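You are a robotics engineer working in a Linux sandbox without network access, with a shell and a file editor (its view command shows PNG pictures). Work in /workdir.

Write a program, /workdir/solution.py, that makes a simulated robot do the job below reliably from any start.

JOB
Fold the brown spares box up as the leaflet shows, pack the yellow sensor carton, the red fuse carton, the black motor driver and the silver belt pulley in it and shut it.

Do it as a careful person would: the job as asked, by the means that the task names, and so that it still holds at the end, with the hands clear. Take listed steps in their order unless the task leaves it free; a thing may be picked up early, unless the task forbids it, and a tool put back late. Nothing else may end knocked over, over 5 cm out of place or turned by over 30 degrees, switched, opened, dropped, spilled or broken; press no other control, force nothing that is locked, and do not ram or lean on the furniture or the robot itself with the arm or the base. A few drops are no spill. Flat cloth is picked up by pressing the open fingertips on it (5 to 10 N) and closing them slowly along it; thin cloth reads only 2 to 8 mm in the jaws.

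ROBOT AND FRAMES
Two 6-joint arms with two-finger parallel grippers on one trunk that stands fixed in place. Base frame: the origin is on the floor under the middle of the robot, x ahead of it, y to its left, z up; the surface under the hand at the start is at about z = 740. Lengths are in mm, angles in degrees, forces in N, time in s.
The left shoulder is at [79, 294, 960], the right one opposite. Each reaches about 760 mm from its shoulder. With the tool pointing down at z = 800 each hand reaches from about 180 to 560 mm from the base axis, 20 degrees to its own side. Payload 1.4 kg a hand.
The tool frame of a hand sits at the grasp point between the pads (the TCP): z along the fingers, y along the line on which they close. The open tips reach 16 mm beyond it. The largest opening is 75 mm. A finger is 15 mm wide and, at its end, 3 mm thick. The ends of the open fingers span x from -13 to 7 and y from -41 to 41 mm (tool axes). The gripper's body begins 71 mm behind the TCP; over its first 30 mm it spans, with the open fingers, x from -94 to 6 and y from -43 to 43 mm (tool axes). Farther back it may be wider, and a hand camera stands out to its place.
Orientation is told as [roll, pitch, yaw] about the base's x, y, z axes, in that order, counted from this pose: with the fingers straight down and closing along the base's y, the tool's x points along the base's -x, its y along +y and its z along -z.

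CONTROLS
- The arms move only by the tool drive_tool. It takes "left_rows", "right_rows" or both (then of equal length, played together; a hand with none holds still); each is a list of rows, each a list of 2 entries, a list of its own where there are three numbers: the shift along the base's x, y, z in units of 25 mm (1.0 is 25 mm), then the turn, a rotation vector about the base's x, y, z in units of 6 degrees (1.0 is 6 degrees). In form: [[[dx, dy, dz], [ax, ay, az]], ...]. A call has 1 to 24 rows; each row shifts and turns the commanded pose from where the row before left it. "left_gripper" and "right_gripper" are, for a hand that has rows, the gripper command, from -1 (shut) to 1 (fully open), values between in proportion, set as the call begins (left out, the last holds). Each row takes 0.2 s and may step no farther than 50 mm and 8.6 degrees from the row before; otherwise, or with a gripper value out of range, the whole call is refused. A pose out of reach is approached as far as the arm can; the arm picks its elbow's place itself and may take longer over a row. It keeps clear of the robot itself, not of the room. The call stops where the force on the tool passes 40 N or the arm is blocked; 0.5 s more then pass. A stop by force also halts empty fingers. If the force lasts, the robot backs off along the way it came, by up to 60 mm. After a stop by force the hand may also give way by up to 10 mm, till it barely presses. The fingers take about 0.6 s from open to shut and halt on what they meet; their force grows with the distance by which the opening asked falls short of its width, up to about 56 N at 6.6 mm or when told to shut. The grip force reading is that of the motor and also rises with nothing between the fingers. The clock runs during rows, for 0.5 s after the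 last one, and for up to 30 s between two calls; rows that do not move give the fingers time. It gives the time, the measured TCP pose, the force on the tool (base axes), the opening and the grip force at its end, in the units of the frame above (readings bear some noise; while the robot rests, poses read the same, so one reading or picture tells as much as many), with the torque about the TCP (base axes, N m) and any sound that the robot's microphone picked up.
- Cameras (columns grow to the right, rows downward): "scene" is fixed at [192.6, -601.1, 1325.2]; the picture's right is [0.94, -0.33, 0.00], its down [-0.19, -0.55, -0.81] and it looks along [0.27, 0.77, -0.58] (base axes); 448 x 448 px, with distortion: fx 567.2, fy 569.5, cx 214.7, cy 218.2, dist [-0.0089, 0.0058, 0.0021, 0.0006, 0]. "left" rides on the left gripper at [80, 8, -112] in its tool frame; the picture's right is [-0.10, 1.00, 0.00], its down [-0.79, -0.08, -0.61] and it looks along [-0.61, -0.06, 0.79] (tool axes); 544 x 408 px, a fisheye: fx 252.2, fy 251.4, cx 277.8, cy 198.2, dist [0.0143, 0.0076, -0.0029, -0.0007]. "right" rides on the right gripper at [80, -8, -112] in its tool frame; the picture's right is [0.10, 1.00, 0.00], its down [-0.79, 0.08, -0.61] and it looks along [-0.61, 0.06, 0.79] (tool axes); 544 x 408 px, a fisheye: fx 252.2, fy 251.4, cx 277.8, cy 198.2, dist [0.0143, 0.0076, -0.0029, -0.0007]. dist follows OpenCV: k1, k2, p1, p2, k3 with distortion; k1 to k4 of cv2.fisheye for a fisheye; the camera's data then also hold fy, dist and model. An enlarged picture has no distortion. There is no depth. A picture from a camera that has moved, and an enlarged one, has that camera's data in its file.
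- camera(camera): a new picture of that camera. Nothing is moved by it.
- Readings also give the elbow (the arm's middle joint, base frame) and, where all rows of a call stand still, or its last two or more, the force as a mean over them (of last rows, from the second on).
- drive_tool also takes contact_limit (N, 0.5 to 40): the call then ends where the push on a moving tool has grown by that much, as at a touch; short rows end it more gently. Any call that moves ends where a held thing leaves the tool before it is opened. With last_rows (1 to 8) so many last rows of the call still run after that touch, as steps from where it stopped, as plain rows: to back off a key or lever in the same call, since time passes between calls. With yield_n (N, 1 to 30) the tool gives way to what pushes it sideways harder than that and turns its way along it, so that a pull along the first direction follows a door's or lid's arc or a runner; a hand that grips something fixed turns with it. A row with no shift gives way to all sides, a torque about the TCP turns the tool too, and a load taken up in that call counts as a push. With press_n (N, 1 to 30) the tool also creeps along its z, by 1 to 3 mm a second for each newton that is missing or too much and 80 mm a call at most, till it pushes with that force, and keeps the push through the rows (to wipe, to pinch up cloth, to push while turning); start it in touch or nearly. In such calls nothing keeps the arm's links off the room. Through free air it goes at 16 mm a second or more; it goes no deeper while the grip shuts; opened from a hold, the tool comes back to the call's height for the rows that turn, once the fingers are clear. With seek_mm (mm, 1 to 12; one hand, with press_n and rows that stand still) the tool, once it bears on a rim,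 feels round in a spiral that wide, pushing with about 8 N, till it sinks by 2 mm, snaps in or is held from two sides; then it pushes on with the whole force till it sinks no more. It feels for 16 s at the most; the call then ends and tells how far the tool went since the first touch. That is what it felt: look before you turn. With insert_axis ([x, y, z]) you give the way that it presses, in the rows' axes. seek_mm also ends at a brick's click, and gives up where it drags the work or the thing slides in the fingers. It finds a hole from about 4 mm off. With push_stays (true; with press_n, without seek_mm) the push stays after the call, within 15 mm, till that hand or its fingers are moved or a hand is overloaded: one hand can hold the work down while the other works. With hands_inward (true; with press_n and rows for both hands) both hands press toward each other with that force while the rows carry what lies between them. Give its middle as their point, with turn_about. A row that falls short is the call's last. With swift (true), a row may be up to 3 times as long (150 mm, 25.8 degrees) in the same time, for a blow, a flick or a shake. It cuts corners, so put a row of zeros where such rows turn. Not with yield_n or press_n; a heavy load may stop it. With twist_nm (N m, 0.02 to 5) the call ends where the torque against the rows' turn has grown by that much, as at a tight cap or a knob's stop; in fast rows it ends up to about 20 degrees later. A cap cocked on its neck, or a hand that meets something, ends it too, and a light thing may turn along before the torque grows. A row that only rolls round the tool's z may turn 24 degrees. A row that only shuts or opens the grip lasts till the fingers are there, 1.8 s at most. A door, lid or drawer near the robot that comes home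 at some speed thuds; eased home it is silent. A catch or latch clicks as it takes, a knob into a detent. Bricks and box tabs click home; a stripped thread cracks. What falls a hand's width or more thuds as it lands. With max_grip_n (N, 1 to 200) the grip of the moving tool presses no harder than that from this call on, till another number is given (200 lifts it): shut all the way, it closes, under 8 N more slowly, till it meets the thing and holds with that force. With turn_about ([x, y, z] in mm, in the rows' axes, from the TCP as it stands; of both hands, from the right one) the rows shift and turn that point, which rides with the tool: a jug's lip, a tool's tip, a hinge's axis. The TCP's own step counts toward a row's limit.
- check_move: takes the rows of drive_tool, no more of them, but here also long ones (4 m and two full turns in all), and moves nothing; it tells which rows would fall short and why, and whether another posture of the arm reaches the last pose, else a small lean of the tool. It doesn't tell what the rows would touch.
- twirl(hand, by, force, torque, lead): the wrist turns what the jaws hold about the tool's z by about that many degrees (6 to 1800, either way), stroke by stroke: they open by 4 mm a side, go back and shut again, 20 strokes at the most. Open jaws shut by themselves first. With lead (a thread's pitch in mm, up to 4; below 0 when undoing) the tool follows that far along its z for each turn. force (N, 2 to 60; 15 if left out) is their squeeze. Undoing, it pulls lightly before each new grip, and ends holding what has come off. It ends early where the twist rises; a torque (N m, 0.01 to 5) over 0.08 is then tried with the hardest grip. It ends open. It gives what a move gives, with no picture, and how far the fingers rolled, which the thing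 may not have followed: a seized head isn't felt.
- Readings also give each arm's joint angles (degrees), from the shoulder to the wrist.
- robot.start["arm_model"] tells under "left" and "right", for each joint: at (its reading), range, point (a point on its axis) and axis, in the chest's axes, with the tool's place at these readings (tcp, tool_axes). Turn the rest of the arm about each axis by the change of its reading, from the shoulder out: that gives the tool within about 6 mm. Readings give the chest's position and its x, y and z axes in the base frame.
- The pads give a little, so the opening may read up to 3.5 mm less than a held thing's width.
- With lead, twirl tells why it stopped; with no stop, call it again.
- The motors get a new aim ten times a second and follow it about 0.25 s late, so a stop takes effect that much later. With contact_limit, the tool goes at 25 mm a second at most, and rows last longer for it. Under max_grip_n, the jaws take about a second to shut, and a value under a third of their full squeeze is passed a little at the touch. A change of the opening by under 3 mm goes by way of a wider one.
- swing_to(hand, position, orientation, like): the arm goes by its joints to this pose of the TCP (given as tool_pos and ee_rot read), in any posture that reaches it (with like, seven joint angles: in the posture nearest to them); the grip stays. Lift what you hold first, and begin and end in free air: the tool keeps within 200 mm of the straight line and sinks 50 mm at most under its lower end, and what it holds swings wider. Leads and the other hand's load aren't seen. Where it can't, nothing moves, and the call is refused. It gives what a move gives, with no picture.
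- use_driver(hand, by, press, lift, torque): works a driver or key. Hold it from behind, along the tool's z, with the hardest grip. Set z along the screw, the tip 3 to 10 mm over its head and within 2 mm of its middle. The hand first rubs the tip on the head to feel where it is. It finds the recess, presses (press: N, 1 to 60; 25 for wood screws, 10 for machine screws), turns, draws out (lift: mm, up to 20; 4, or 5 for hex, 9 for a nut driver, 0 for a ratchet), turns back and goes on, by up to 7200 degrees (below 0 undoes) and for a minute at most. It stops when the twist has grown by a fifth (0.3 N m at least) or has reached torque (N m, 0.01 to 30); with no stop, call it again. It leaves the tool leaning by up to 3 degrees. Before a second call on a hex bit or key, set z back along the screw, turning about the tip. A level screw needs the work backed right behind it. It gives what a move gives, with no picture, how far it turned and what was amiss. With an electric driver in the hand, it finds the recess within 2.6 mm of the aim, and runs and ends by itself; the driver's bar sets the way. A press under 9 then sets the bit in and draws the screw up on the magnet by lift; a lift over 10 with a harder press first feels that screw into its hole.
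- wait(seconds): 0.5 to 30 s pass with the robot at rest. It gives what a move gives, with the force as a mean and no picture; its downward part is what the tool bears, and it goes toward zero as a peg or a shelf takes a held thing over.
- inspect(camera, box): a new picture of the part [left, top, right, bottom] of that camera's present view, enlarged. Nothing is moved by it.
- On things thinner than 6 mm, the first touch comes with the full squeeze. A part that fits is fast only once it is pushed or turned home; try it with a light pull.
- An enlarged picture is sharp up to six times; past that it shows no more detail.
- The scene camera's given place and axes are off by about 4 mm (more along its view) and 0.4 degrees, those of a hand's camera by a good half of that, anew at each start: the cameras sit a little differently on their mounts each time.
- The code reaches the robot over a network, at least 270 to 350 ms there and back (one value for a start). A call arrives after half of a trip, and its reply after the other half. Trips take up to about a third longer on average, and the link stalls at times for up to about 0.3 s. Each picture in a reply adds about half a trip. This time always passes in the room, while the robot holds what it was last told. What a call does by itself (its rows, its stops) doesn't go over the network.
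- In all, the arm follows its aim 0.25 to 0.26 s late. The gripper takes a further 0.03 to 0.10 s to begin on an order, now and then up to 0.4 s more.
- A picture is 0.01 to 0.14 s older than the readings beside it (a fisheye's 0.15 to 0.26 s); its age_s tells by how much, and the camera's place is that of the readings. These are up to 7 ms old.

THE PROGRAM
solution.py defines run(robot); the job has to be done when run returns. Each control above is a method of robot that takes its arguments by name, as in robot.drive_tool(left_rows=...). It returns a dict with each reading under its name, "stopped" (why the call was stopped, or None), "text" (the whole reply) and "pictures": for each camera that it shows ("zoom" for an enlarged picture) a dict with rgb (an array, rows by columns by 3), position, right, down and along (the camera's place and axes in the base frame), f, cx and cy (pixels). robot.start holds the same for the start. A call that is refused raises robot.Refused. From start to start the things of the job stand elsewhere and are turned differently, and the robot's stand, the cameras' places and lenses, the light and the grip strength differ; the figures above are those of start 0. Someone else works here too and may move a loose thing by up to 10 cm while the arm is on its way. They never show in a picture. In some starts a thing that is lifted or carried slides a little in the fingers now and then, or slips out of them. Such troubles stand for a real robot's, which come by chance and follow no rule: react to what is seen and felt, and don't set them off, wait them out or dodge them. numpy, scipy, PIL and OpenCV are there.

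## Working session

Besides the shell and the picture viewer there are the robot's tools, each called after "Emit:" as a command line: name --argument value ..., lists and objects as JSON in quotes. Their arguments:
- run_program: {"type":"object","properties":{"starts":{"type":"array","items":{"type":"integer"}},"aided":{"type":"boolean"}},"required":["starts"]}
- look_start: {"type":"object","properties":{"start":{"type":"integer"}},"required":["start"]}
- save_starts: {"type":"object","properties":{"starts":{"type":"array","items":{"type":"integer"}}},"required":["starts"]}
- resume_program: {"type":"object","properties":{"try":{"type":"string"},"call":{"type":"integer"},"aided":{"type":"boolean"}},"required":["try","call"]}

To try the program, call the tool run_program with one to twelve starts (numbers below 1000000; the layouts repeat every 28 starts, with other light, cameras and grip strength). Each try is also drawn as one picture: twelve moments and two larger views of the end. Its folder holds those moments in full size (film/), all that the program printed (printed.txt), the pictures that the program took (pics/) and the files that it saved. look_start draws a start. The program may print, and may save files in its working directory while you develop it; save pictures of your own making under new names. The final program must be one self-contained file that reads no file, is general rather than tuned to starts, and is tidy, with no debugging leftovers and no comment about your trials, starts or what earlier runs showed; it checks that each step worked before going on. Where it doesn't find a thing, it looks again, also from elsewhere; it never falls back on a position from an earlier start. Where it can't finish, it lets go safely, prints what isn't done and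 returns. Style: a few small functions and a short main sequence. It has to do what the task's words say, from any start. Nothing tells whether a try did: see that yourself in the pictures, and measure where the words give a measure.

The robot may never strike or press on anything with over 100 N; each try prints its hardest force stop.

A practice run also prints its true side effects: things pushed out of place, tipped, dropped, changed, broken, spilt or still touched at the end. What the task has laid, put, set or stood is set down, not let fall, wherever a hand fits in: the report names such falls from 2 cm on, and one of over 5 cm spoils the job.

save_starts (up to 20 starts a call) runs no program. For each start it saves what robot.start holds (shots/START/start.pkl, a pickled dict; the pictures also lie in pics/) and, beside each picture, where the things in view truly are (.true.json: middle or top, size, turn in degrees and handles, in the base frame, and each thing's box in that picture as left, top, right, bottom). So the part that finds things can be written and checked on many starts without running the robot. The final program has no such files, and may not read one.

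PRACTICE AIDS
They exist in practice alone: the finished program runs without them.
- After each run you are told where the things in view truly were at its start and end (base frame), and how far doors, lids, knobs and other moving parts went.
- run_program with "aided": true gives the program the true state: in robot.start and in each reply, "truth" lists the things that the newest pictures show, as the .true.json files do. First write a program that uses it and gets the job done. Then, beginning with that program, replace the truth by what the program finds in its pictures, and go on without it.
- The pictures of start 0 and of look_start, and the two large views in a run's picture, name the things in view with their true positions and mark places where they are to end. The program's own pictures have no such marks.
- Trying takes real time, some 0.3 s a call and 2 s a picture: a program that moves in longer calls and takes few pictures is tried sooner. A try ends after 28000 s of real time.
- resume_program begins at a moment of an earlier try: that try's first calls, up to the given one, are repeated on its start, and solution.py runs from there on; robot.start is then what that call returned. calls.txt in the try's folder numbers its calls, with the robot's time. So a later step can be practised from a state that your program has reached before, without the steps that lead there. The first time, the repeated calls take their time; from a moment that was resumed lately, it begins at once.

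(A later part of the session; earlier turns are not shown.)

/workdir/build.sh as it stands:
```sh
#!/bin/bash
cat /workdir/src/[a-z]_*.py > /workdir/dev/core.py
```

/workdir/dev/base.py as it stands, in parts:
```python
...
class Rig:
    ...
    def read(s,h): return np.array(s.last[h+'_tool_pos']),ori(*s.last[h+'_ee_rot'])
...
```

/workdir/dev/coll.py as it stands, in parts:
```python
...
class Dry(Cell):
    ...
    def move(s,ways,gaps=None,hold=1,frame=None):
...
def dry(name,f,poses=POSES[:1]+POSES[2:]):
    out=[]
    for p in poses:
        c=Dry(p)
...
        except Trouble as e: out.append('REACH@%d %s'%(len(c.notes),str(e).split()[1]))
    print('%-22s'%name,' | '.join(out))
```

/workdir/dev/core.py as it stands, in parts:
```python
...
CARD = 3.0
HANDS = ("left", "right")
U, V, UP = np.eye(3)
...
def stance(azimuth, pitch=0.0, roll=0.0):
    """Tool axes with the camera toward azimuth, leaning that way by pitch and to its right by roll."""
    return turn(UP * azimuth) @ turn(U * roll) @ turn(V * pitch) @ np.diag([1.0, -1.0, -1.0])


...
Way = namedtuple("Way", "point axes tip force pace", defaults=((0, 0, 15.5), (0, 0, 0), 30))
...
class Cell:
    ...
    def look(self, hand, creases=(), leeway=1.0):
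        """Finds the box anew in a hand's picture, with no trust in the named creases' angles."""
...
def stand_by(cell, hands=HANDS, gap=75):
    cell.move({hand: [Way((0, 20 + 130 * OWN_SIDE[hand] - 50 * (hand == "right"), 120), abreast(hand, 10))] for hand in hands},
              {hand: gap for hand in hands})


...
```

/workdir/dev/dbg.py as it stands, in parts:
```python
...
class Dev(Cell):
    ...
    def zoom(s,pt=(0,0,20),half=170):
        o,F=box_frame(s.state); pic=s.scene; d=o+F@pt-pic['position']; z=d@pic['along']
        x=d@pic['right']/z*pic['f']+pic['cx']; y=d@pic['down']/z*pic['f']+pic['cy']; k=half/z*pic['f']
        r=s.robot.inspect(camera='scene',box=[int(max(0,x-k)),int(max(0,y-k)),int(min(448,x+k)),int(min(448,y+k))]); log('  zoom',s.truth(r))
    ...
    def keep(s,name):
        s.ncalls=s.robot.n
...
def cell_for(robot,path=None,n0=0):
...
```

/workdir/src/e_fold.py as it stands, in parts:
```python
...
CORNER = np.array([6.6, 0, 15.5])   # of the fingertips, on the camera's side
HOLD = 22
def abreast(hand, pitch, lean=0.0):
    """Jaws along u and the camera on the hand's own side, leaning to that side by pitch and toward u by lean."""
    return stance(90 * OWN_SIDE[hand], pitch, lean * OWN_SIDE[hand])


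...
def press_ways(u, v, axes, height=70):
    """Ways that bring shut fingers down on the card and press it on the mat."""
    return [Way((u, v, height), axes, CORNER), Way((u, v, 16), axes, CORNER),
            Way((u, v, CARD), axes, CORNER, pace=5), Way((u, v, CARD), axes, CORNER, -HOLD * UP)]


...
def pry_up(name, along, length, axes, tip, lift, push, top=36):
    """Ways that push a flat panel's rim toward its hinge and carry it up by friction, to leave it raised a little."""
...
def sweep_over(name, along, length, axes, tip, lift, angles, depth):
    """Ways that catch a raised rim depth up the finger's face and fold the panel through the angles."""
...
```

```bash
cd /workdir && cat src/d_cell.py src/e_fold.py
```

```text
# ---------------------------------------------------------------------------- robot and box together

FAULTS = {"left": np.arange(31), "right": np.arange(31, 62)}
POSE = np.arange(62, 65)
ANGLES = np.arange(65, 65 + len(NAMES))
BASE_FRAME = np.array([0, 0, TABLE]), np.eye(3)

Fit = namedtuple("Fit", "state doubt agreeing strain")


def box_frame(state):
    x, y, yaw = state[POSE]
    return np.array([x, y, TABLE]), turn(UP * yaw)


def placed(state, points, owners):
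    """Base-frame places of points of the flat blank, and the panels' turns and shifts."""
    origin, frame = box_frame(state)
    turns, shifts = folded(state[ANGLES])
    turns, shifts = frame @ turns, shifts @ frame.T + origin
    return np.einsum("nij,nj->ni", turns[owners], points) + shifts[owners], turns, shifts


def box_shape(view, state):
    return view.shape(placed(state, CONTOUR[0], CONTOUR[2])[0], CONTOUR[2])


def overlap(view, state):
    """Card-coloured less mat-coloured pixels within the box's outline."""
    return float((box_shape(view, state) * view.tone).sum())


def climb(score, start, steps):
    """Pattern search for the highest score."""
    best, top = start, score(start)
    for size in (1, 0.5, 0.25, 0.125):
        for _ in range(12):
            trials = [best + sign * size * step for step in steps for sign in (1, -1)]
            scores = [score(trial) for trial in trials]
            if max(scores) <= top:
                break
            best, top = trials[int(np.argmax(scores))], max(scores)
    return best, top


def rim_gaps(view, state, reach):
    """Misses of the box's visible rim, and their rates per camera shift and turn and per box state."""
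    points, turns, shifts = placed(state, RIM[0], RIM[2])
    normals, faces = np.einsum("nij,nj->ni", turns[RIM[2]], RIM[1]), turns[RIM[2], :, 2]
    sight = view.place - points
    points = points - faces * (np.sign((sight * normals).sum(1) * (sight * faces).sum(1)) * CARD / 2)[:, None]
    pixels, outward, slopes = view.across(points, normals, np.cross(faces, normals))
    beyond = sample(box_shape(view, state), (pixels + 5 * outward)[:, None] / 2, cv2.INTER_NEAREST)[:, 0]
    gaps, found = view.card_edges(pixels, outward, reach)
    use = found & (beyond == 0)
    points, slopes = points[use], slopes[use]
    hinges = np.einsum("kij,kj->ki", turns, HINGES) + shifts
    swings = np.cross(np.einsum("kij,kj->ki", turns, HINGE_AXES), points[:, None] - hinges)
    by_angle = np.einsum("nki,ni->nk", swings, slopes) * CARRIED_BY[RIM[2][use]] * RAD
    by_yaw = np.cross(points - box_frame(state)[0], slopes)[:, 2] * RAD
    return gaps[use], -np.c_[slopes, np.cross(points - view.place, slopes) * RAD], np.c_[slopes[:, :2], by_yaw, by_angle]


class Cell:
    """The robot, with one running estimate of its arms' faults, the box's pose and its crease angles."""

    def __init__(self, robot):
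        self.robot, self.reply = robot, robot.start
        self.arms = {hand: Arm(hand, robot.start) for hand in HANDS}
        self.state = np.r_[FAULT_MEAN, FAULT_MEAN, 350, 50, 0, np.zeros(len(NAMES))]
        self.doubt = np.diag(np.r_[FAULT_SPREAD, FAULT_SPREAD, 200, 200, 90, np.full(len(NAMES), 0.01)] ** 2)
        for hand in HANDS:
            self.resume(hand)

    def joints(self, hand):
        return np.array(self.reply[hand + "_joint angles"])[JOINTS]

    def gap(self, hand):
        return self.reply[hand + "_finger_gap"]

    def tip(self, hand, tip=(0, 0, 15.5)):
        """Where a point of the tool is in the box frame."""
        place, axes = self.arms[hand].true_pose(self.joints(hand), self.state[FAULTS[hand]])
        origin, frame = box_frame(self.state)
        return (place + axes @ tip - origin) @ frame

    def resume(self, hand, command=None):
        """Goes on from where the arm is."""
        arm = self.arms[hand]
        arm.joints, arm.lag = self.joints(hand), np.zeros(6)
        arm.command = command or arm.forward(arm.joints)[:2]
        arm.goal = *arm.true_pose(arm.joints, self.state[FAULTS[hand]]), np.zeros(3)

    def move(self, ways, gaps=None, hold=1, frame=None):
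        """Takes the hands along their ways together; gaps are finger openings."""
        frame, gaps = frame or box_frame(self.state), gaps or {}
        rows = {hand: self.arms[hand].rows(ways.get(hand, []), *frame, self.state[FAULTS[hand]])
                for hand in HANDS if hand in ways or hand in gaps}
        count = max(map(len, rows.values())) + hold
        still = [[[0, 0, 0], [0, 0, 0]]] * count
        for first in range(0, count, 24):
            call = {hand + "_rows": (own + still)[:count][first:first + 24] for hand, own in rows.items()}
            call.update({hand + "_gripper": min(gap, 75) / 37.5 - 1 for hand, gap in gaps.items()})
            self.reply = self.robot.drive_tool(**call)
            if self.reply["stopped"] or "short" in self.reply["text"]:
                raise Trouble(self.reply["stopped"] or "a move fell short")

    def swing(self, hand, point, axes):
        """Takes a hand by its joints to a point over the table; its command is then known for sure."""
        place, tilt = BASE_FRAME[0] + point, axes @ DOWNWARD
        euler = np.array([np.arctan2(tilt[2, 1], tilt[2, 2]), -np.arcsin(tilt[2, 0]), np.arctan2(tilt[1, 0], tilt[0, 0])])
        self.reply = self.robot.swing_to(hand=hand, position=place.tolist(), orientation=(euler / RAD).tolist())
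        self.resume(hand, (place, axes))

    def angle(self, name):
        return self.state[ANGLES[NAMES.index(name)]]

    def expect(self, name, angle, spread=6.0):
        """Notes that a crease has been worked and should now stand near this angle."""
        index = ANGLES[NAMES.index(name)]
        self.forget([index], [angle], [spread])

    def forget(self, indices, values, spreads):
        self.state[indices] = values
        self.doubt[indices, :] = self.doubt[:, indices] = 0
        self.doubt[indices, indices] = np.square(spreads)

    def aim_camera(self, hand, view, state):
        """Sets the view's camera pose; returns its shift and turn per unit of each fault."""
        arm, joints = self.arms[hand], self.joints(hand)
        mount = np.median(arm.mounts, axis=0) if arm.mounts else np.zeros(6)
        place, axes = arm.forward(joints)[:2]
        effects = arm.fault_effects(joints)
        error = effects @ state[FAULTS[hand]]
        axes = turn(error[3:]) @ axes
        stalk = axes @ (MOUNTS[hand][0] + mount[:3])
        view.place, view.axes = place + error[:3] + stalk, axes @ turn(mount[3:]) @ MOUNTS[hand][1]
        return np.r_[effects[:3] - skew(stalk) @ effects[3:] * RAD, effects[3:]]

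    def view(self, hand):
        arm = self.arms[hand]
        view = View(self.robot.camera(camera=hand)["pictures"][hand], arm.cast)
        arm.cast = view.cast
        if not arm.goal[2].any():
            arm.trim += 0.25 * np.clip(arm.joints - self.joints(hand), -1, 1)
        if len(arm.mounts) < 5 and self.gap(hand) > 74.5:
            arm.mounts.append(camera_mount(hand, view))
        self.forget(FAULTS[hand][REMAINDER], 0, FAULT_SPREAD[REMAINDER])
        self.aim_camera(hand, view, self.state)
        return view

    def fit(self, hand, view, guess, leeway):
        """The estimate that fits the box's rim in a view, if the box may have moved by leeway."""
        doubt, state = self.doubt.copy(), guess.copy()
        doubt[POSE, POSE] += np.square([leeway, leeway, leeway / 3])
        stiffness = np.linalg.inv(doubt)
        for reach in (24, 16, 10, 6, 4, 3, 3):
            by_fault = self.aim_camera(hand, view, state)
            gaps, by_camera, by_box = rim_gaps(view, state, reach)
            slopes = np.zeros((len(gaps), len(state)))
            slopes[:, FAULTS[hand]], slopes[:, POSE[0]:] = by_camera @ by_fault, by_box
            step, total = robust_step(slopes, gaps, max(0.5, reach / 5), stiffness, self.state - state, looseness=6)
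            state += step
        change = state - self.state
        return Fit(state, np.linalg.inv(total), int((np.abs(gaps - slopes @ step) < 1).sum()), change @ stiffness @ change)

    def update(self, hand, view, guess, leeway):
        """Takes a view into the estimate and notes in it how many rim points agree."""
        fit = self.fit(hand, view, self.state, leeway)
        if fit.strain > 15 or np.abs(guess - fit.state)[POSE].max() > 8:
            others = self.fit(hand, view, guess, leeway), self.fit(hand, view, guess, 80)
            fit = max(zip((fit, *others), (0, 0, 12)), key=lambda f: f[0].agreeing / 3 - f[0].strain - f[1])[0]
        view.agreeing = fit.agreeing if fit.agreeing >= 30 and fit.strain < 60 else 0
        if view.agreeing:
            self.state, self.doubt = fit.state, fit.doubt
        self.aim_camera(hand, view, self.state)
        return view

    def look(self, hand, creases=(), leeway=1.0):
        """Finds the box anew in a hand's picture, with no trust in the named creases' angles."""
        view, axes = self.view(hand), np.eye(len(self.state))
        for name in creases:
            change = axes[ANGLES[NAMES.index(name)]]
            angles = np.arange(0, 151, 5) - self.angle(name)
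            best = max(angles, key=lambda a: overlap(view, self.state + change * a) - 0.5 * abs(a))
            self.expect(name, self.angle(name) + best, 8)
        guess, _ = climb(lambda s: overlap(view, s) - 4 * np.linalg.norm((s - self.state)[POSE] * [1, 1, 3]),
                         self.state, axes[POSE] * [[24], [24], [8]])
        return self.update(hand, view, guess, leeway)

    def find_blank(self, hand):
        """Searches a hand's picture for the flat blank, wherever it lies."""
        view, axes = self.view(hand), np.eye(len(self.state))
        seeds = []
        for yaw in range(-180, 180, 30):
            for y in (-150, 50, 250):
                seed = self.state.copy()
                seed[POSE] = 340, y, yaw
                seeds.append(climb(lambda s: overlap(view, s), seed, axes[POSE] * [[60], [60], [20]]))
        guess = max(seeds, key=lambda seed: seed[1])[0]
        self.forget(POSE, guess[POSE], [40, 40, 15])
        return self.update(hand, view, guess, 0)


# ---------------------------------------------------------------------------- folding

OWN_SIDE = {"left": 1, "right": -1}
OTHER = {"left": "right", "right": "left"}
CORNER = np.array([6.6, 0, 15.5])   # of the fingertips, on the camera's side
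HOLD = 22


def abreast(hand, pitch, lean=0.0):
    """Jaws along u and the camera on the hand's own side, leaning to that side by pitch and toward u by lean."""
    return stance(90 * OWN_SIDE[hand], pitch, lean * OWN_SIDE[hand])


def stand_by(cell, hands=HANDS, gap=75):
    cell.move({hand: [Way((0, 20 + 130 * OWN_SIDE[hand] - 50 * (hand == "right"), 120), abreast(hand, 10))] for hand in hands},
              {hand: gap for hand in hands})


def press_ways(u, v, axes, height=70):
    """Ways that bring shut fingers down on the card and press it on the mat."""
    return [Way((u, v, height), axes, CORNER), Way((u, v, 16), axes, CORNER),
            Way((u, v, CARD), axes, CORNER, pace=5), Way((u, v, CARD), axes, CORNER, -HOLD * UP)]


def slide_blank(cell, target):
    """Drags the flat blank under both hands' fingertips to a pose (x, y, yaw)."""
    start = cell.state[POSE].copy()
    spots = {"left": np.array([0, 60, CARD]), "right": np.array([0, -220, CARD])}
    down, along, up = {}, {}, {}
    for hand, spot in spots.items():
        axes = abreast(hand, 10)
        path = [turn(UP * yaw) @ spot + [x, y, 0] for x, y, yaw in np.linspace(start, target, 7)]
        down[hand] = [Way(path[0] + 12 * UP, axes, CORNER), Way(path[0], axes, CORNER, -4 * UP, 5)]
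        along[hand] = [Way(b, axes, CORNER, 2.2 * (b - a) / (np.linalg.norm(b - a) + 1) - 4 * UP, 20) for a, b in zip(path, path[1:])]
        up[hand] = [Way(path[-1], axes, CORNER), Way(path[-1] + 40 * UP, axes, CORNER)]
    for ways in down, along, up:
        cell.move(ways, dict.fromkeys(HANDS, 0), frame=BASE_FRAME)
    cell.forget(POSE, target, [15, 15, 5])


def arc(name, along, angle):
    """Hinge point, direction and normal of a panel whose parent lies flat; along is the place on the hinge."""
    outward = PANELS[name].outward
    spin = turn(np.cross(outward, UP) * angle)
    return outward * PANELS[name].hinge + np.abs(np.cross(outward, UP)) * along + UP * CARD / 2, spin @ outward, spin @ UP


def pry_up(name, along, length, axes, tip, lift, push, top=36):
    """Ways that push a flat panel's rim toward its hinge and carry it up by friction, to leave it raised a little."""
    hinge, outward, _ = arc(name, along, 0)
    rim = hinge + outward * length - UP * CARD / 2
    ways = [Way(rim + 11 * outward + 16 * UP, axes(0), tip), Way(rim + 10 * outward, axes(0), tip, pace=5),
            Way(rim + 10 * outward, axes(0), tip, -2.5 * UP),
            Way(rim + 3 * outward, axes(0), tip, -3 * outward - 2.5 * UP), Way(rim, axes(0), tip, -push * outward - 2.5 * UP),
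            Way(rim, axes(0), tip, -push * outward)]
    for angle in np.arange(3, top + 1, 3):
        _, radial, normal = arc(name, along, angle)
        point = hinge + radial * length - normal * CARD / 2 + 2 * UP
        ways.append(Way(point, axes(angle), tip, lift * min(angle / 13, 1) * normal - push * radial))
    return ways + [Way(point + 14 * outward, axes(top), tip, pace=8)]


def sweep_over(name, along, length, axes, tip, lift, angles, depth):
    """Ways that catch a raised rim depth up the finger's face and fold the panel through the angles."""
    hinge, outward, _ = arc(name, along, 0)
    ways = [Way(hinge + outward * (length + 12), axes(angles[0]), tip, pace=12),
            Way(hinge + outward * (length + 2), axes(angles[0]), tip, -1.5 * lift * outward)]
    for angle in angles:
        _, radial, normal = arc(name, along, angle)
        downward = -arc(name, along, max(angle, 105))[1]
        force = lift * (normal - np.clip(1 / np.tan(min(angle + 10, 90) * RAD), 0, 2) * radial)
        ways.append(Way(hinge + radial * length - normal * CARD / 2 + depth * downward, axes(angle), tip, force))
    return ways
```

```bash
cd /workdir && cat dev/dbg.py dev/coll.py solution.py; cat tmp/t4.py; cat lg mont.py
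```

```text
import pickle, time, re, numpy as np, cv2
from core import *
import core
np.set_printoptions(precision=1,suppress=True,linewidth=200)
def log(*a):
    with open('log.txt','a') as f: print(*a,file=f)
def overlay(view,state,path=None,scale=1.5):
    im=cv2.resize(view.lens['rgb'][...,::-1],None,fx=scale,fy=scale)
    for y in view.pixels(placed(state,RIM[0],RIM[2])[0]): cv2.circle(im,tuple(int(c) for c in (y+.5)*scale),0,(255,255,0),-1)
    if path: cv2.imwrite(path,im)
    return im
def short(n): return ''.join(w[0] for w in n.split()).upper().replace('L','F',1) if n.startswith('left') else ''.join(w[0] for w in n.replace('right','near').split()).upper()
class Dev(Cell):
    trace=False; n=0
    def truth(s,r):
        t=r.get('truth') or []
        a=' '.join(sorted('%s=%.0f'%(short(x['name'][17:]),x['now']) for x in t if 'now' in x and 'spares' in x['name'] and abs(x['now'])>.6))
        b=[(*x['centre'],round((x['yaw']%360)-180),x['tilt']) for x in t if x['name']=='brown spares box']
        return a+' '+str(b[0] if b else '').replace('.0','')
    def move(s,ways,gaps=None,hold=1,frame=None):
        if s.trace and len(ways)==1:
            (h,ws),=ways.items()
            if len(ws)>s.trace:
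                for i in range(0,len(ws),s.trace): s.move({h:ws[i:i+s.trace]},gaps,0,frame)
                return
        try: Cell.move(s,ways,gaps,hold,frame)
        except Trouble as e:
            log('TROUBLE',e,[l[:200] for l in s.reply['text'].split('\n') if 'short' in l]); raise
        o,F=frame or box_frame(s.state); o2,F2=box_frame(s.state)
        snd=[l for l in s.reply['text'].split('\n') if re.search('sound|heard|click|thud',l)]
        log('t%.0f'%s.reply['t'],*['%s %s e%s g%.1f'%(h[0],np.round(w[-1].point).astype(int),(o2+F2@s.tip(h,w[-1].tip)-o)@F-w[-1].point,s.gap(h)) for h,w in ways.items() if len(w)],s.truth(s.reply),*snd)
    def update(s,hand,view,guess,leeway):
        b=s.state.copy(); Cell.update(s,hand,view,guess,leeway); s.n+=1
        overlay(view,s.state,'pics/fit%03d.jpg'%s.n)
        log('  look',s.n,hand[0],view.agreeing,s.state[POSE],' '.join('%s=%.0f'%(''.join(w[0] for w in n.split()).upper(),a) for n,a in zip(NAMES,s.state[ANGLES]) if abs(a)>.6))
        return view
    def zoom(s,pt=(0,0,20),half=170):
        o,F=box_frame(s.state); pic=s.scene; d=o+F@pt-pic['position']; z=d@pic['along']
        x=d@pic['right']/z*pic['f']+pic['cx']; y=d@pic['down']/z*pic['f']+pic['cy']; k=half/z*pic['f']
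        r=s.robot.inspect(camera='scene',box=[int(max(0,x-k)),int(max(0,y-k)),int(min(448,x+k)),int(min(448,y+k))]); log('  zoom',s.truth(r))
    def snap(s,h): log('  snap',s.truth(s.robot.camera(camera=h)))
    def keep(s,name):
        s.ncalls=s.robot.n
        pickle.dump({k:v for k,v in s.__dict__.items() if k not in('robot','reply')},open(name+'.pkl','wb')); log('KEEP',name,'call',s.robot.n)
class Count:
    def __init__(s,r): s.r=r; s.n=0; s.start=r.start; s.Refused=r.Refused
    def __getattr__(s,k):
        def f(**kw):
            out=getattr(s.r,k)(**kw); s.n+=1; return out
        return f
def cell_for(robot,path=None,n0=0):
    robot=Count(robot)
    import os; os.makedirs('pics',exist_ok=True)
    if path is None:
        c=Dev(robot); c.scene={k:v for k,v in robot.start['pictures']['scene'].items() if k!='rgb'}; return c
    import glob; r,n=path.split('/')
    c=Dev.__new__(Dev); c.__dict__.update(pickle.load(open(glob.glob(f'/workdir/runs/{r}_*/{n}.pkl')[0],'rb'))); c.robot=robot; c.reply=robot.start; c.n=0; c.trace=False; robot.n=getattr(c,'ncalls',n0)
    return c
import pickle,numpy as np
from core import *
_st=pickle.load(open('/workdir/shots/9/start.pkl','rb')); ARMS={h:Arm(h,_st) for h in HANDS}
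def links(h,p,R):
    a=ARMS[h]; q=a.inverse(p,R)
    if q is None: return None
    p,R,Jm,pt=a.forward(q); ax=Jm[3:].T
    def fr(o,x,y): x=unit(x-y*(x@y)); return o,np.stack([x,y,np.cross(x,y)],1)
    c=p+R@[-44,0,-166.6]; z=R[:,2]; out=unit(np.cross(ax[3],-z)); 
    return [(p,R*[1,1 if h=='left' else -1,1]),fr(c,np.cross(ax[3],unit(pt[3]-c-ax[3]*((pt[3]-c)@ax[3]))),ax[3]),fr(pt[3],pt[3]-pt[2],ax[3]),fr(pt[2],pt[2]-pt[1],ax[3])]
def centres(F,L,S): return np.array([F[l][0]+F[l][1]@s[:3] for l,s in zip(L,S)])
try: L_,S_=pickle.load(open('/workdir/dev/spheres.pkl','rb'))
except Exception: pass
def clearance(a,b):
    A,B=centres(links('left',*a),L_,S_),centres(links('right',*b),L_,S_)
    d=np.linalg.norm(A[:,None]-B,axis=-1)-S_[:,3][:,None]-S_[:,3]; k=np.unravel_index(d.argmin(),d.shape)
    return d.min(),k
G=np.array([(6,43,-71,0),(6,-43,-71,0),(-94,43,-71,0),(-94,-43,-71,0),(6,43,-101,0),(6,-43,-101,0),(-94,43,-101,0),(-94,-43,-101,0),(-44,0,-130,30),(-44,0,-160,30),(85,8,-120,18),(0,0,10,7),(-20,0,-30,15)],float)
def plate(a):
    A=a[0]+G[:,:3]@a[1].T
    return (np.hypot(np.maximum(A[:,0]-155,0),np.maximum(A[:,2]-880,0))+np.minimum(A[:,0]-155,0)*(A[:,2]<880)-G[:,3]).min()
class Dry(Cell):
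    """runs the actions without a robot and notes the least clearances"""
    def __init__(s,pose):
        class R: start=_st
        Cell.__init__(s,R); s.state[POSE]=pose; s.notes=[]; s.gaps=dict.fromkeys(HANDS,75)
        for h,y in (('left',200),('right',-140)):
            a=s.arms[h]; a.command=np.array([330,y,880.]),abreast(h,10); a.joints=a.inverse(*a.command); a.goal=*a.command,np.zeros(3)
    def look(s,*a,**k):
        class V: agreeing=100
        return V
    def gap(s,h): return s.gaps[h]
    def move(s,ways,gaps=None,hold=1,frame=None):
        frame=frame or box_frame(s.state); P={}; sl=99
        for h in HANDS:
            a=s.arms[h]; p,R=a.command; P[h]=[(p,R)]
            for d,w in a.rows(ways.get(h,[]),*frame,s.state[FAULTS[h]]):
                p=p+np.array(d)*25; R=turn(np.array(w)*6)@R; P[h].append((p,R))
            if len(P[h])>1: sl=min([sl]+[a.slack(a.inverse(*x)) for x in P[h][1::3]])
        n=max(map(len,P.values())); c=[]
        for i in list(range(1,n,2))+[n-1]:
            x=[P[h][min(i,len(P[h])-1)] for h in HANDS]; k=clearance(*x); c.append((k[0],min(map(plate,x)),*k[1]))
        g=[s.arms[h].goal[:2] for h in HANDS]; c=np.array(c)
        k=clearance(*g); k=(k[0],*k[1]) if k[0]<c[:,0].min() else c[c[:,0].argmin(),[0,2,3]]; s.notes.append((k[0],c[:,1].min(),sl,n,k[1],k[2]))
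POSES=[(350,70,0),(325,70,0),(395,50,0),(340,50,-10),(340,90,10),(330,130,30)]
def dry(name,f,poses=POSES[:1]+POSES[2:]):
    out=[]
    for p in poses:
        c=Dry(p)
        try: f(c); N=np.array(c.notes); out.append('%3.0f@%d(%d,%d) %3.0f@%d %2.0f'%(N[:,0].min(),N[:,0].argmin(),*N[N[:,0].argmin(),4:],N[:,1].min(),N[:,1].argmin(),N[:,2].min()))
        except Trouble as e: out.append('REACH@%d %s'%(len(c.notes),str(e).split()[1]))
    print('%-22s'%name,' | '.join(out))
import sys; sys.path.insert(0,'/workdir/dev')
from dbg import *
def run(robot):
    c=cell_for(robot,'029/flat',13)
    s=1; name='far side'
    tip=CORNER+[0,-s*2.3,0]; ax=lambda a: abreast('left',15,-s*max(2,a-6))
    w=pry_up(name,20,50.5,ax,tip,2.7,7)
    h=press_ways(-30,-30,stance(160,-5,-20))
    c.move({'left':[w[0]._replace(point=w[0].point+50*UP)],'right':h[:1]},dict.fromkeys(HANDS,0)); c.look('left'); c.look('right')
    c.move({'right':h[1:]}); c.keep('held')
    c.trace=2
    c.move({'left':w})
    c.move({'left':sweep_over(name,50,50.5,lambda a:abreast('left',20,-s*3),tip,2.7,np.arange(15,136,10),12)})
    c.zoom()
import sys; sys.path.insert(0,'dev')
from coll import *
def hold(axes,u,v,height=70):
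    return [Way((u, v, height), axes, CORNER), Way((u, v, 12), axes, CORNER),Way((u, v, CARD), axes, CORNER, pace=5), Way((u, v, CARD), axes, CORNER, -HOLD * UP)]
def side(s,al,fp,hu,hv,az,hp,hr):
    def f(c):
        name='far side' if s>0 else 'near side'
        tip=CORNER+[0,-s*2.3,0]; ax=lambda a: abreast('left',fp,-s*max(10 if s>0 else 20,a-8))
        w=pry_up(name,al,50.5,ax,tip); h=hold(stance(az,hp,-hr),hu,hv)
        c.move({'left':[w[0]._replace(point=w[0].point+50*UP)],'right':h[:1]}); c.notes.clear(); c.move({'right':h[1:]}); c.move({'left':w})
        c.move({'left':sweep_over(name,al,50.5,lambda a:abreast('left',fp,-s*(5 if s>0 else max(5,22-a/4))),tip,np.arange(15,136,10),12)})
    return f
P=[(350,70,0),(330,70,-8),(395,50,5),(350,130,30)]
for s in (1,-1):
  for a in [(50,15,-25*s,-40,180,0,20),(50,15,-25*s,-40,180,10,25),(50,20,-25*s,-40,210,15,20),(50,20,-25*s,-40,160,-5,20),(50,20,-25*s,-40,180,-10,25)]: dry(str((s,)+a).replace(' ',''),side(s,*a),P)
#!/bin/bash
d=$(ls -d /workdir/runs/* | tail -1); echo $d; sed 's/  */ /g; s/\[ /[/g; s/ \]/]/g' $d/log.txt | tail -n ${1:-1000}; ls $d/pics 2>/dev/null | grep -v -e json -e fit | sed 's/.png//' | tr '\n' ' '
#!/usr/bin/env python3
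"""mont.py cols scale files... -> tmp/a.png"""
import sys, os
from PIL import Image, ImageDraw
cols=int(sys.argv[1]); sc=float(sys.argv[2]); fs=sys.argv[3:]
ims=[Image.open(f).convert('RGB') for f in fs]
w=int(max(i.size[0] for i in ims)*sc); h=int(max(i.size[1] for i in ims)*sc)
rows=(len(ims)+cols-1)//cols
M=Image.new('RGB',(w*cols,h*rows))
for k,(f,im) in enumerate(zip(fs,ims)):
    im=im.resize((int(im.size[0]*sc),int(im.size[1]*sc)),Image.LANCZOS)
    ImageDraw.Draw(im).text((3,2),os.path.basename(f)[:-4],fill=(255,255,0))
    M.paste(im,((k%cols)*w,(k//cols)*h))
M.save('/workdir/tmp/a.png')
```

View /workdir/start0/pics/000_scene.png

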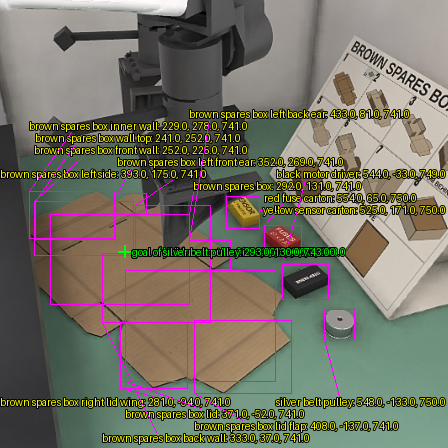

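```bash
cd /workdir && ls runs tmp pics | head -120; ./lg; cat shots/9/pics/000_scene.true.json | head -c 3500
```

```text
pics:

runs:
002_start1
003_start9
004_start9
005_start0
006_start9
007_start9
008_start8
009_start8
010_start8
011_start8
012_start8
013_start8
014_start8
015_start8
016_start8
017_start8
018_start8
019_start8
020_start8
021_start8
022_start8
023_start8
024_start8
025_start9
026_start9
027_start4
027_start9
028_start4
028_start9
029_start9
030_start9

tmp:
a.png
body.pkl
c.py
col.py
err.pkl
err.py
err2.py
err3.py
f04.png
f06.png
f08.png
f09.png
f10.png
f11.png
f12.png
f13.png
f14.png
f15.png
f16.png
f17.png
f18.png
f19.png
f20.png
f21.png
f22.png
f23.png
f24.png
f25.png
f26.png
f27.png
f28.png
f29.png
f30.png
f31.png
f32.png
f33.png
f34.png
f35.png
f36.png
f37.png
f38.png
f39.png
f40.png
f41.png
f42.png
f43.png
f44.png
f45.png
f46.png
f47.png
f48.png
f49.png
f50.png
f51.png
fing.py
fing2.py
fitcoll.py
fr.py
fr2.py
lag.py
m_left.png
m_right.png
m_scene.png
ortho.npy
ortho.py
piv.py
t1.py
t2.py
t3.py
t4.py
top.py
/workdir/runs/030_start9
t25 l [146 20 66] e[-1. -2.1 2.8] g0.0 r [-30 -30 70] e[-2. -2. -3.1] g0.4 (353, 71, 742, -3, 0)
 look 1 l 169 [359. 68.6 -4.2] 
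 look 2 r 232 [358.3 69.8 -3.4] 
t29 r [-30 -30 3] e[-2.9 -9. -7.1] g0.4 (353, 71, 741, -3, 0)
KEEP held call 17
t31 l [144 20 0] e[-1.1 -0.9 2.4] g0.0 (353, 71, 741, -3, 0)
t33 l [138 20 0] e[1.2 -0.2 -0.6] g0.0 (353, 71, 741, -3, 0)
t34 l [134 20 0] e[-4. -1. -0.9] g0.0 (353, 71, 741, -3, 0)
t36 l [134 20 7] e[-3.8 -1.1 -4.3] g0.0 FS=4 (353, 71, 741, -3, 0)
t37 l [134 20 13] e[-5. 0.7 -4.4] g0.0 FS=9 (352, 72, 741, -3, 0)
t38 l [132 20 18] e[-6.5 3.6 -7.9] g0.0 FS=12 (350, 73, 741, -2, 0)
TROUBLE a move fell short ['left hand out of reach, approached as far as the arm can: row 2 (row 2: the arm would meet the other arm; short by 2.0 mm and 3.0 degrees)']
017_right 020_left 021_right {"time_s": 0.0, "things": [{"name": "brown spares box", "centre": [354.0, 124.0, 741.0], "size": [168.0, 153.0, 3.0], "yaw": 170.0, "tilt": 0, "foot_top_z": [740.0, 743.0], "box": [88, 183, 159, 257]}, {"name": "yellow sensor carton", "centre": [570.0, 225.0, 750.0], "size": [75.0, 32.0, 20.0], "yaw": 67.0, "tilt": 0, "foot_top_z": [740.0, 760.0], "box": [75, 127, 107, 151]}, {"name": "brown spares box inside", "top": [354.0, 123.0, 743.0], "size": [141.0, 116.0], "yaw": 170.0}, {"name": "red fuse carton", "centre": [559.0, 81.0, 750.0], "size": [50.0, 36.0, 20.0], "yaw": -37.0, "tilt": 0, "foot_top_z": [740.0, 760.0], "box": [133, 132, 156, 156]}, {"name": "black motor driver", "centre": [539.0, -68.0, 749.0], "size": [62.0, 42.0, 19.0], "yaw": -92.0, "tilt": 0, "foot_top_z": [740.0, 759.0], "box": [188, 143, 211, 162]}, {"name": "silver belt pulley", "centre": [473.0, -204.0, 750.0], "size": [39.0, 39.0, 20.0], "yaw": 125.0, "tilt": 0, "foot_top_z": [740.0, 760.0], "box": [242, 169, 258, 186]}, {"name": "yellow lead", "centre": [410.0, -462.0, 743.0], "corners": [[274.0, -461.0, 746.0], [546.0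, -461.0, 746.0], [546.0, -461.0, 746.0], [274.0, -461.0, 746.0]], "top_z": 746.0, "box": [345, 155, 352, 255]}, {"name": "yellow plug", "centre": [253.0, -461.0, 746.0], "size": [13.0, 13.0, 46.0], "yaw": -90.0, "tilt": 90, "foot_top_z": [739.0, 754.0], "box": [348, 255, 353, 274]}, {"name": "yellow lead", "centre": [410.0, -422.0, 743.0], "corners": [[274.0, -421.0, 746.0], [546.0, -421.0, 746.0], [546.0, -421.0, 746.0], [274.0, -421.0, 746.0]], "top_z": 746.0, "box": [331, 154, 336, 255]}, {"name": "yellow plug", "centre": [253.0, -421.0, 746.0], "size": [13.0, 13.0, 46.0], "yaw": -90.0, "tilt": 90, "foot_top_z": [739.0, 754.0], "box": [332, 255, 338, 273]}, {"name": "yellow lead", "centre": [410.0, -382.0, 743.0], "corners": [[274.0, -381.0, 746.0], [546.0, -381.0, 746.0], [546.0, -381.0, 746.0], [274.0, -381.0, 746.0]], "top_z": 746.0, "box": [316, 154, 321, 255]}, {"name": "brown spares box right side", "centre": [246.0, 143.0, 741.0], "moves": "turns", "axis": [0.17, 0.99, 0.0], "pivot": [272.0, 138.0, 741.0], "now": -0.0, "shut_open": [90.0, 0.0], "box": [83, 245, 144, 277]}, {"name": "yellow plug", "centre": [253.0, -381.0, 746.0], "size": [13.0, 13.0, 46.0], "yaw": -90.0, "tilt": 90, "foot_top_z": [739.0, 754.0], "box": [316, 255, 322, 272]}, {"name": "brown spares box right front ear", "centre": [263.0, 244.0, 741.0], "handles": [[271.0, 265.0, 741.0]], "moves": "turns", "axis": [0.99, -0.17, 0.0], "pivot": [258.0, 215.0, 741.0], "now": -0.0, "shut_open": [90.0, 0.0], "box": [63, 243, 88, 264]}, {"name": "brown spares box front wall", "centre": [371.0, 225.0, 741.0], "moves": "turns", "axis": [0.99, -0.17, 0.0], "pivot": [367.0, 200.0, 741.0], "now": -0.0, "shut_open": [90.0, 0.0], "box": [68, 182, 103, 245]}, {"name": "yellow lead", "centre": [410.0, -342.0,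 743.0], "corners": [[274.0, -341.0, 746.0], [546.0, -341.0, 746.0], [546.0, -341.0, 746.0], [274.0, -341.0, 746.0]], "top_z": 746.0, "box": [300, 154, 306, 255]}]}
```

```bash
cd /workdir && python3 - <<'E'
import re
s=open('src/e_fold.py').read()
s=s.replace('''def press_ways(u, v, axes, height=70):
    """Ways that bring shut fingers down on the card and press it on the mat."""
    return [Way((u, v, height), axes, CORNER), Way((u, v, 16), axes, CORNER),
            Way((u, v, CARD), axes, CORNER, pace=5), Way((u, v, CARD), axes, CORNER, -HOLD * UP)]''','''def press_ways(u, v, axes, brace=(0, 0, 0), height=70):
    """Ways that bring shut fingers down on the card, press it on the mat and brace it against a push."""
    spot = (u, v, CARD)
    return [Way((u, v, height), axes, CORNER), Way((u, v, 16), axes, CORNER), Way(spot, axes, CORNER, pace=5),
            Way(spot, axes, CORNER, -10 * UP), Way(spot, axes, CORNER, brace - HOLD * UP)]''')
open('src/e_fold.py','w').write(s)
E
./build.sh; cat > tmp/t4.py <<'E'
import sys; sys.path.insert(0,'dev')
from coll import *
def side(s,al,fp,hu,hv,az,hp,hr):
    def f(c):
        name='far side' if s>0 else 'near side'
        tip=CORNER+[0,-s*2.3,0]; ax=lambda a: abreast('left',fp,-s*max(2 if s>0 else 12,a-6))
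        w=pry_up(name,al,50.5,ax,tip,3,6); h=press_ways(hu,hv,stance(az,hp,-hr),3*s*U)
        c.move({'left':[w[0]._replace(point=w[0].point+50*UP)],'right':h[:1]}); c.notes.clear(); c.move({'right':h[1:]}); c.move({'left':w})
        c.move({'left':sweep_over(name,al,50.5,lambda a:abreast('left',fp,-s*(3 if s>0 else max(3,15-a/4))),tip,2.7,np.arange(15,136,10),12)})
    return f
P=[(350,70,0),(330,70,-8),(395,50,5),(350,130,30)]
for s in (1,-1):
  for a in [(45,20,-20*s,-40,180,0,25),(45,20,-20*s,-40,160,0,25),(45,25,-20*s,-40,160,0,30),(45,25,-20*s,-40,200,0,30),(45,25,-20*s,-40,160,-10,30),(45,25,-20*s,-40,180,10,30),(35,30,-20*s,-35,170,0,35)]: dry(str((s,)+a).replace(' ',''),side(s,*a),P)
E
time python3 tmp/t4.py
```

```text
(1,45,20,-20,-40,180,0,25)  14@1(7,9)  61@0 41 |  14@1(7,9)  26@0 40 |  14@1(7,9) 119@0 35 |  14@1(7,9) 130@0 31
(1,45,20,-20,-40,160,0,25)  34@1(7,9)  40@1 41 |  34@1(7,9)   9@1 40 |  34@1(7,9)  92@0 35 |  34@1(7,9)  96@0 38
(1,45,25,-20,-40,160,0,30)  54@1(7,9)  32@1 44 |  54@1(7,9)  -1@0 42 |  54@1(7,9)  85@0 39 |  54@1(7,9)  95@0 34
(1,45,25,-20,-40,200,0,30)  15@1(7,9)  94@0 44 |  15@1(6,19)  54@0 42 |  15@1(7,9) 155@0 39 | REACH@0 right
(1,45,25,-20,-40,160,-10,30)  56@1(7,9)  61@0 44 |  53@2(6,19)  27@1 42 |  56@1(7,9) 118@0 39 |  56@1(7,9) 128@0 34
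(1,45,25,-20,-40,180,10,30)  42@1(7,9)  25@0 44 |  42@1(7,9) -10@1 42 |  42@1(7,9)  80@0 39 |  42@1(7,9) 102@0 34
(1,35,30,-20,-35,170,0,35)  50@1(7,9)  39@0 47 |  50@1(7,9)   3@0 43 |  50@1(7,9)  94@1 43 |  50@1(7,9) 114@0 33
(-1,45,20,20,-40,180,0,25)  57@1(6,13)  18@1 32 |  57@1(6,13)   4@1 29 |  57@1(6,13)  57@1 43 | REACH@0 right
(-1,45,20,20,-40,160,0,25)  27@1(6,13)  18@1 32 |  27@1(6,13)   4@1 29 |  27@1(6,13)  57@1 43 |  27@1(6,13) -13@1 26
(-1,45,25,20,-40,160,0,30)  50@1(6,13)  17@1 28 |  50@1(6,13)   7@1 26 |  50@1(6,13)  55@1 39 |  50@1(6,13) -19@1 21
(-1,45,25,20,-40,200,0,30)  80@1(21,9)  17@1 28 |  80@1(21,9)   7@1 26 |  81@1(21,5)  55@1 28 | REACH@0 right
(-1,45,25,20,-40,160,-10,30)  61@1(6,13)  17@1 28 |  61@1(6,13)   7@1 26 |  61@1(6,13)  55@1 39 | REACH@0 right
(-1,45,25,20,-40,180,10,30)  73@2(6,5)  17@1 28 |  74@2(6,5)  -2@0 26 |  73@2(6,5)  55@1 39 |  65@1(6,25) -19@1 21
(-1,35,30,20,-35,170,0,35)  73@1(6,13)  16@1 26 |  73@1(6,13)   7@1 24 |  73@1(6,13)  54@1 37 |  73@1(6,13) -21@1 18
real	0m23.199s
user	0m22.034s
sys	0m0.072s
```

```bash
cd /workdir && cat > solution.py <<'E'
import sys; sys.path.insert(0,'/workdir/dev')
from dbg import *
def run(robot):
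    c=cell_for(robot,'029/flat',13)
    for s,name in ((1,'far side'),(-1,'near side')):
        tip=CORNER+[0,-s*2.3,0]; ax=lambda a: abreast('left',25,-s*max(2 if s>0 else 10,a-6))
        w=pry_up(name,45,50.5,ax,tip,3.2,6,39)
        h=press_ways(-20*s,-40,stance(170,-8,-30),3*s*U)
        c.trace=0
        c.move({'left':[w[0]._replace(point=w[0].point+50*UP)],'right':h[:1]},dict.fromkeys(HANDS,0)); c.look('left'); c.look('right')
        c.move({'right':h[1:]}); c.keep('held%d'%s)
        c.trace=3
        c.move({'left':w})
        w=sweep_over(name,45,50.5,lambda a:abreast('left',25,-s*(3 if s>0 else max(3,15-a/4))),tip,2.7,np.arange(15,136,10),12)
        c.move({'left':w})
        c.zoom(); c.trace=0
        c.move({'left':[w[-1]._replace(force=(0,0,0)),w[-1]._replace(force=(0,0,0),point=w[-1].point+70*UP+20*s*U)]})
        c.move({'right':h[::-1][2:]}); c.look('left',[name])
    stand_by(c); c.look('left'); c.zoom(); c.keep('sides')
E
```

```text
(no output)
```

Emit:
resume_program --try "029_start9" --call 13 --aided true

```text
start 9: the program ran to its end; ended at 94 s after 43 calls; force stops 0; side effects: none; picture: runs/031_start9/film.png
truly, at the start (base frame, mm): brown spares box middle [354.0, 124.0, 741.0], turned 170.0 degrees; yellow sensor carton middle [570.0, 225.0, 750.0], turned 67.0 degrees; brown spares box inside top [354.0, 123.0, 743.0], turned 170.0 degrees; red fuse carton middle [559.0, 81.0, 750.0], turned -37.0 degrees; black motor driver middle [539.0, -68.0, 749.0], turned -92.0 degrees; silver belt pulley middle [473.0, -204.0, 750.0], turned 125.0 degrees; yellow lead middle [410.0, -462.0, 743.0]; yellow plug middle [253.0, -461.0, 746.0], turned -90.0 degrees; yellow lead middle [410.0, -422.0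, 743.0]; yellow plug middle [253.0, -421.0, 746.0], turned -90.0 degrees; yellow lead middle [410.0, -382.0, 743.0]; brown spares box right side middle [246.0, 143.0, 741.0], turned to -0.0 degrees (shut 90.0, open 0.0); yellow plug middle [253.0, -381.0, 746.0], turned -90.0 degrees; brown spares box right front ear middle [263.0, 244.0, 741.0], turned to -0.0 degrees (shut 90.0, open 0.0); brown spares box front wall middle [371.0, 225.0, 741.0], turned to -0.0 degrees (shut 90.0, open 0.0); yellow lead middle [410.0, -342.0, 743.0]
truly, at the end (base frame, mm): brown spares box middle [350.0, 75.0, 741.0], turned 179.0 degrees; yellow sensor carton middle [570.0, 225.0, 750.0], turned 67.0 degrees; brown spares box inside top [349.0, 73.0, 743.0], turned 179.0 degrees; red fuse carton middle [559.0, 81.0, 750.0], turned -37.0 degrees; black motor driver middle [539.0, -68.0, 749.0], turned -92.0 degrees; silver belt pulley middle [473.0, -204.0, 750.0], turned 125.0 degrees; brown spares box inner wall middle [352.0, 235.0, 742.0], turned to -0.0 degrees (shut 90.0, open 0.0); brown spares box wall top middle [352.0, 206.0, 742.0], turned to 0.0 degrees (shut 90.0, open 0.0); brown spares box lid middle [346.0, -124.0, 742.0], turned to -0.2 degrees (shut 90.0, open 0.0); brown spares box front wall middle [351.0, 177.0, 742.0], turned to 0.3 degrees (shut 90.0, open 0.0); brown spares box back wall middle [348.0, -27.0, 742.0], turned to 0.2 degrees (shut 90.0, open 0.0); brown spares box left front ear middle [451.0, 176.0, 761.0], turned to 0.1 degrees (shut 90.0, open 0.0); brown spares box left back ear middle [449.0, -28.0, 761.0], turned to -1.5 degrees (shut 90.0, open 0.0); brown spares box right lid wing middle [247.0, -126.0, 742.0], turned to 0.2 degrees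 (shut 90.0, open 0.0); brown spares box left lid wing middle [445.0, -129.0, 742.0], turned to 0.2 degrees (shut 90.0, open 0.0); brown spares box right front ear middle [242.0, 179.0, 742.0], turned to 0.0 degrees (shut 90.0, open 0.0)
truly, parts that move: brown spares box right side turns from 90 (shut) to 0 (open) degrees: -0 at the start, -0 to 10.4 on the way, 0 at the end; brown spares box right front ear turns from 90 (shut) to 0 (open) degrees: -0 at the start, -0 to -0 on the way, 0 at the end; brown spares box front wall turns from 90 (shut) to 0 (open) degrees: -0 at the start, -0 to 0.3 on the way, 0.3 at the end; brown spares box lid turns from 90 (shut) to 0 (open) degrees: 0 at the start, -0.4 to 0 on the way, -0.2 at the end; brown spares box wall top turns from 90 (shut) to 0 (open) degrees: 0 at the start, 0 to 0 on the way, 0 at the end; brown spares box inner wall turns from 90 (shut) to 0 (open) degrees: 0 at the start, 0 to 0 on the way, -0 at the end; brown spares box left lid wing turns from 90 (shut) to 0 (open) degrees: 0.2 at the start, 0.2 to 0.2 on the way, 0.2 at the end; brown spares box back wall turns from 90 (shut) to 0 (open) degrees: -0 at the start, -0 to 0.3 on the way, 0.2 at the end
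```

```bash
cd /workdir && ./lg
```

```text
/workdir/runs/031_start9
t25 l [146 45 66] e[0.2 1.4 1.7] g0.0 r [-20 -40 70] e[-2.4 -2.2 -2.8] g0.0 (353, 71, 742, -3, 0)
 look 1 l 172 [358.2 68.5 -3.5] 
 look 2 r 194 [358.7 70. -3.] 
t29 r [-20 -40 3] e[1.3 -6.2 -4.3] g0.0 (353, 71, 741, -3, 0)
KEEP held1 call 17
t31 l [144 45 0] e[-2.6 2.1 -0.6] g0.0 (353, 71, 741, -3, 0)
t33 l [134 45 0] e[-4.5 0.9 -0.2] g0.0 (353, 71, 741, -3, 0)
t35 l [134 45 10] e[-4.9 1. -3.7] g0.0 FS=7 (353, 71, 741, -3, 0)
t36 l [132 45 18] e[-6.8 4.3 -6.2] g0.0 FS=13 (351, 73, 741, -2, 0)
t38 l [130 45 25] e[-8.7 7.4 -9.4] g0.0 FS=20 (350, 74, 741, -1, 0)
t39 l [126 45 32] e[-8.2 7.6 -9.9] g0.0 FS=29 (350, 74, 741, -1, 0)
t41 l [138 45 34] e[-8.1 0.4 -4.] g0.0 FS=10 (350, 74, 741, -1, 0)
t44 l [136 45 2] e[-9.7 -1.3 -0.8] g0.0 FS=8 (350, 74, 741, -1, 0)
t45 l [124 45 25] e[-2.1 -1.2 -8.4] g0.0 FS=27 (350, 74, 741, -1, 0)
t46 l [102 45 38] e[5.2 -1.7 -3.3] g0.0 FS=54 (350, 74, 741, -1, 0)
t48 l [75 45 39] e[9.3 -2.2 5.1] g0.0 FS=82 (350, 74, 741, -1, 0)
t49 l [58 45 30] e[10.4 -2.2 7.9] g0.0 FBE=-9 FS=103 (350, 74, 741, -1, 0)
 zoom FBE=-9 FS=103 (350, 74, 741, -1, 0)
t52 l [78 45 100] e[2.8 2. 1.] g0.0 FBE=-1 FS=53 (350, 74, 741, -1, 0)
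t54 r [-20 -40 70] e[1.6 3.4 1.1] g0.0 FBE=-1 FS=53 (350, 75, 741, -1, 0)
 look 3 l 175 [355.8 72.6 -0.6] FS=55
t58 l [-146 45 66] e[-2. -0.1 -0.8] g0.0 r [20 -40 70] e[0.4 -0.2 3.] g0.0 FBE=-1 FS=53 (350, 75, 741, -1, 0)
 look 4 l 186 [353.8 73.6 -0.7] FS=54
 look 5 r 173 [355.8 75.4 -0.8] FS=54
t62 r [20 -40 3] e[-5. -4.6 -5.8] g0.0 FBE=-2 FS=52 (349, 75, 741, -1, 0)
KEEP held-1 call 37
t65 l [-144 45 0] e[-6.3 3. -1.9] g0.0 FBE=-2 FS=51 (349, 75, 741, -1, 0)
t66 l [-134 45 0] e[4.9 -2. 0.3] g0.0 FBE=-2 FS=51 (349, 75, 741, -1, 0)
t68 l [-134 45 10] e[5.4 -1.4 -0.8] g0.0 FBE=-2 FS=51 NS=10 (350, 75, 741, -1, 0)
t69 l [-132 45 18] e[61.6 -20.5 11.6] g0.0 FBE=-2 FS=51 (350, 75, 741, -1, 0)
t71 l [-130 45 25] e[63.4 -16.7 2.8] g0.0 FBE=-2 FS=51 (350, 75, 741, -1, 0)
t72 l [-126 45 32] e[58.5 -12.3 -7.2] g0.0 FBE=-2 FS=51 (350, 75, 741, -1, 0)
t74 l [-138 45 34] e[2.9 -0.8 -3.6] g0.0 FBE=-2 FS=51 (350, 75, 741, -1, 0)
t77 l [-136 45 2] e[43.9 -14.8 6.5] g0.0 FBE=-2 FS=51 (350, 75, 741, -1, 0)
t78 l [-124 45 25] e[31.3 -14.2 8.4] g0.0 FBE=-2 FS=51 (350, 75, 741, -1, 0)
t80 l [-102 45 38] e[26.2 -8.4 6.5] g0.0 FBE=-2 FS=51 (350, 75, 741, -1, 0)
t81 l [-75 45 39] e[22.4 -5.5 3.8] g0.0 FBE=-2 FS=51 (350, 75, 741, -1, 0)
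t82 l [-58 45 30] e[15.6 -1.2 0.5] g0.0 FBE=-2 FS=51 (350, 75, 741, -1, 0)
 zoom FBE=-2 FS=51 (350, 75, 741, -1, 0)
t85 l [-78 45 100] e[-0.1 0.1 -0.1] g0.0 FBE=-2 FS=51 (350, 75, 741, -1, 0)
t88 r [20 -40 70] e[2.8 4. 1.5] g0.0 FBE=-2 FS=51 (350, 75, 741, -1, 0)
 look 6 l 170 [355.3 75.6 -0.8] FS=54 NS=1
t92 l [0 150 120] e[-1.9 0.2 -0.6] g74.8 r [0 -160 120] e[-0.3 1.5 -1.5] g74.6 FBE=-2 (350, 75, 741, -1, 0)
 look 7 l 201 [354.8 75.6 -0.7] FS=54
 zoom FBE=-2 (350, 75, 741, -1, 0)
KEEP sides call 56
018_right 021_left 022_right 040_zoom 044_left 046_left 047_right 065_zoom 069_left 072_left 073_zoom 
```

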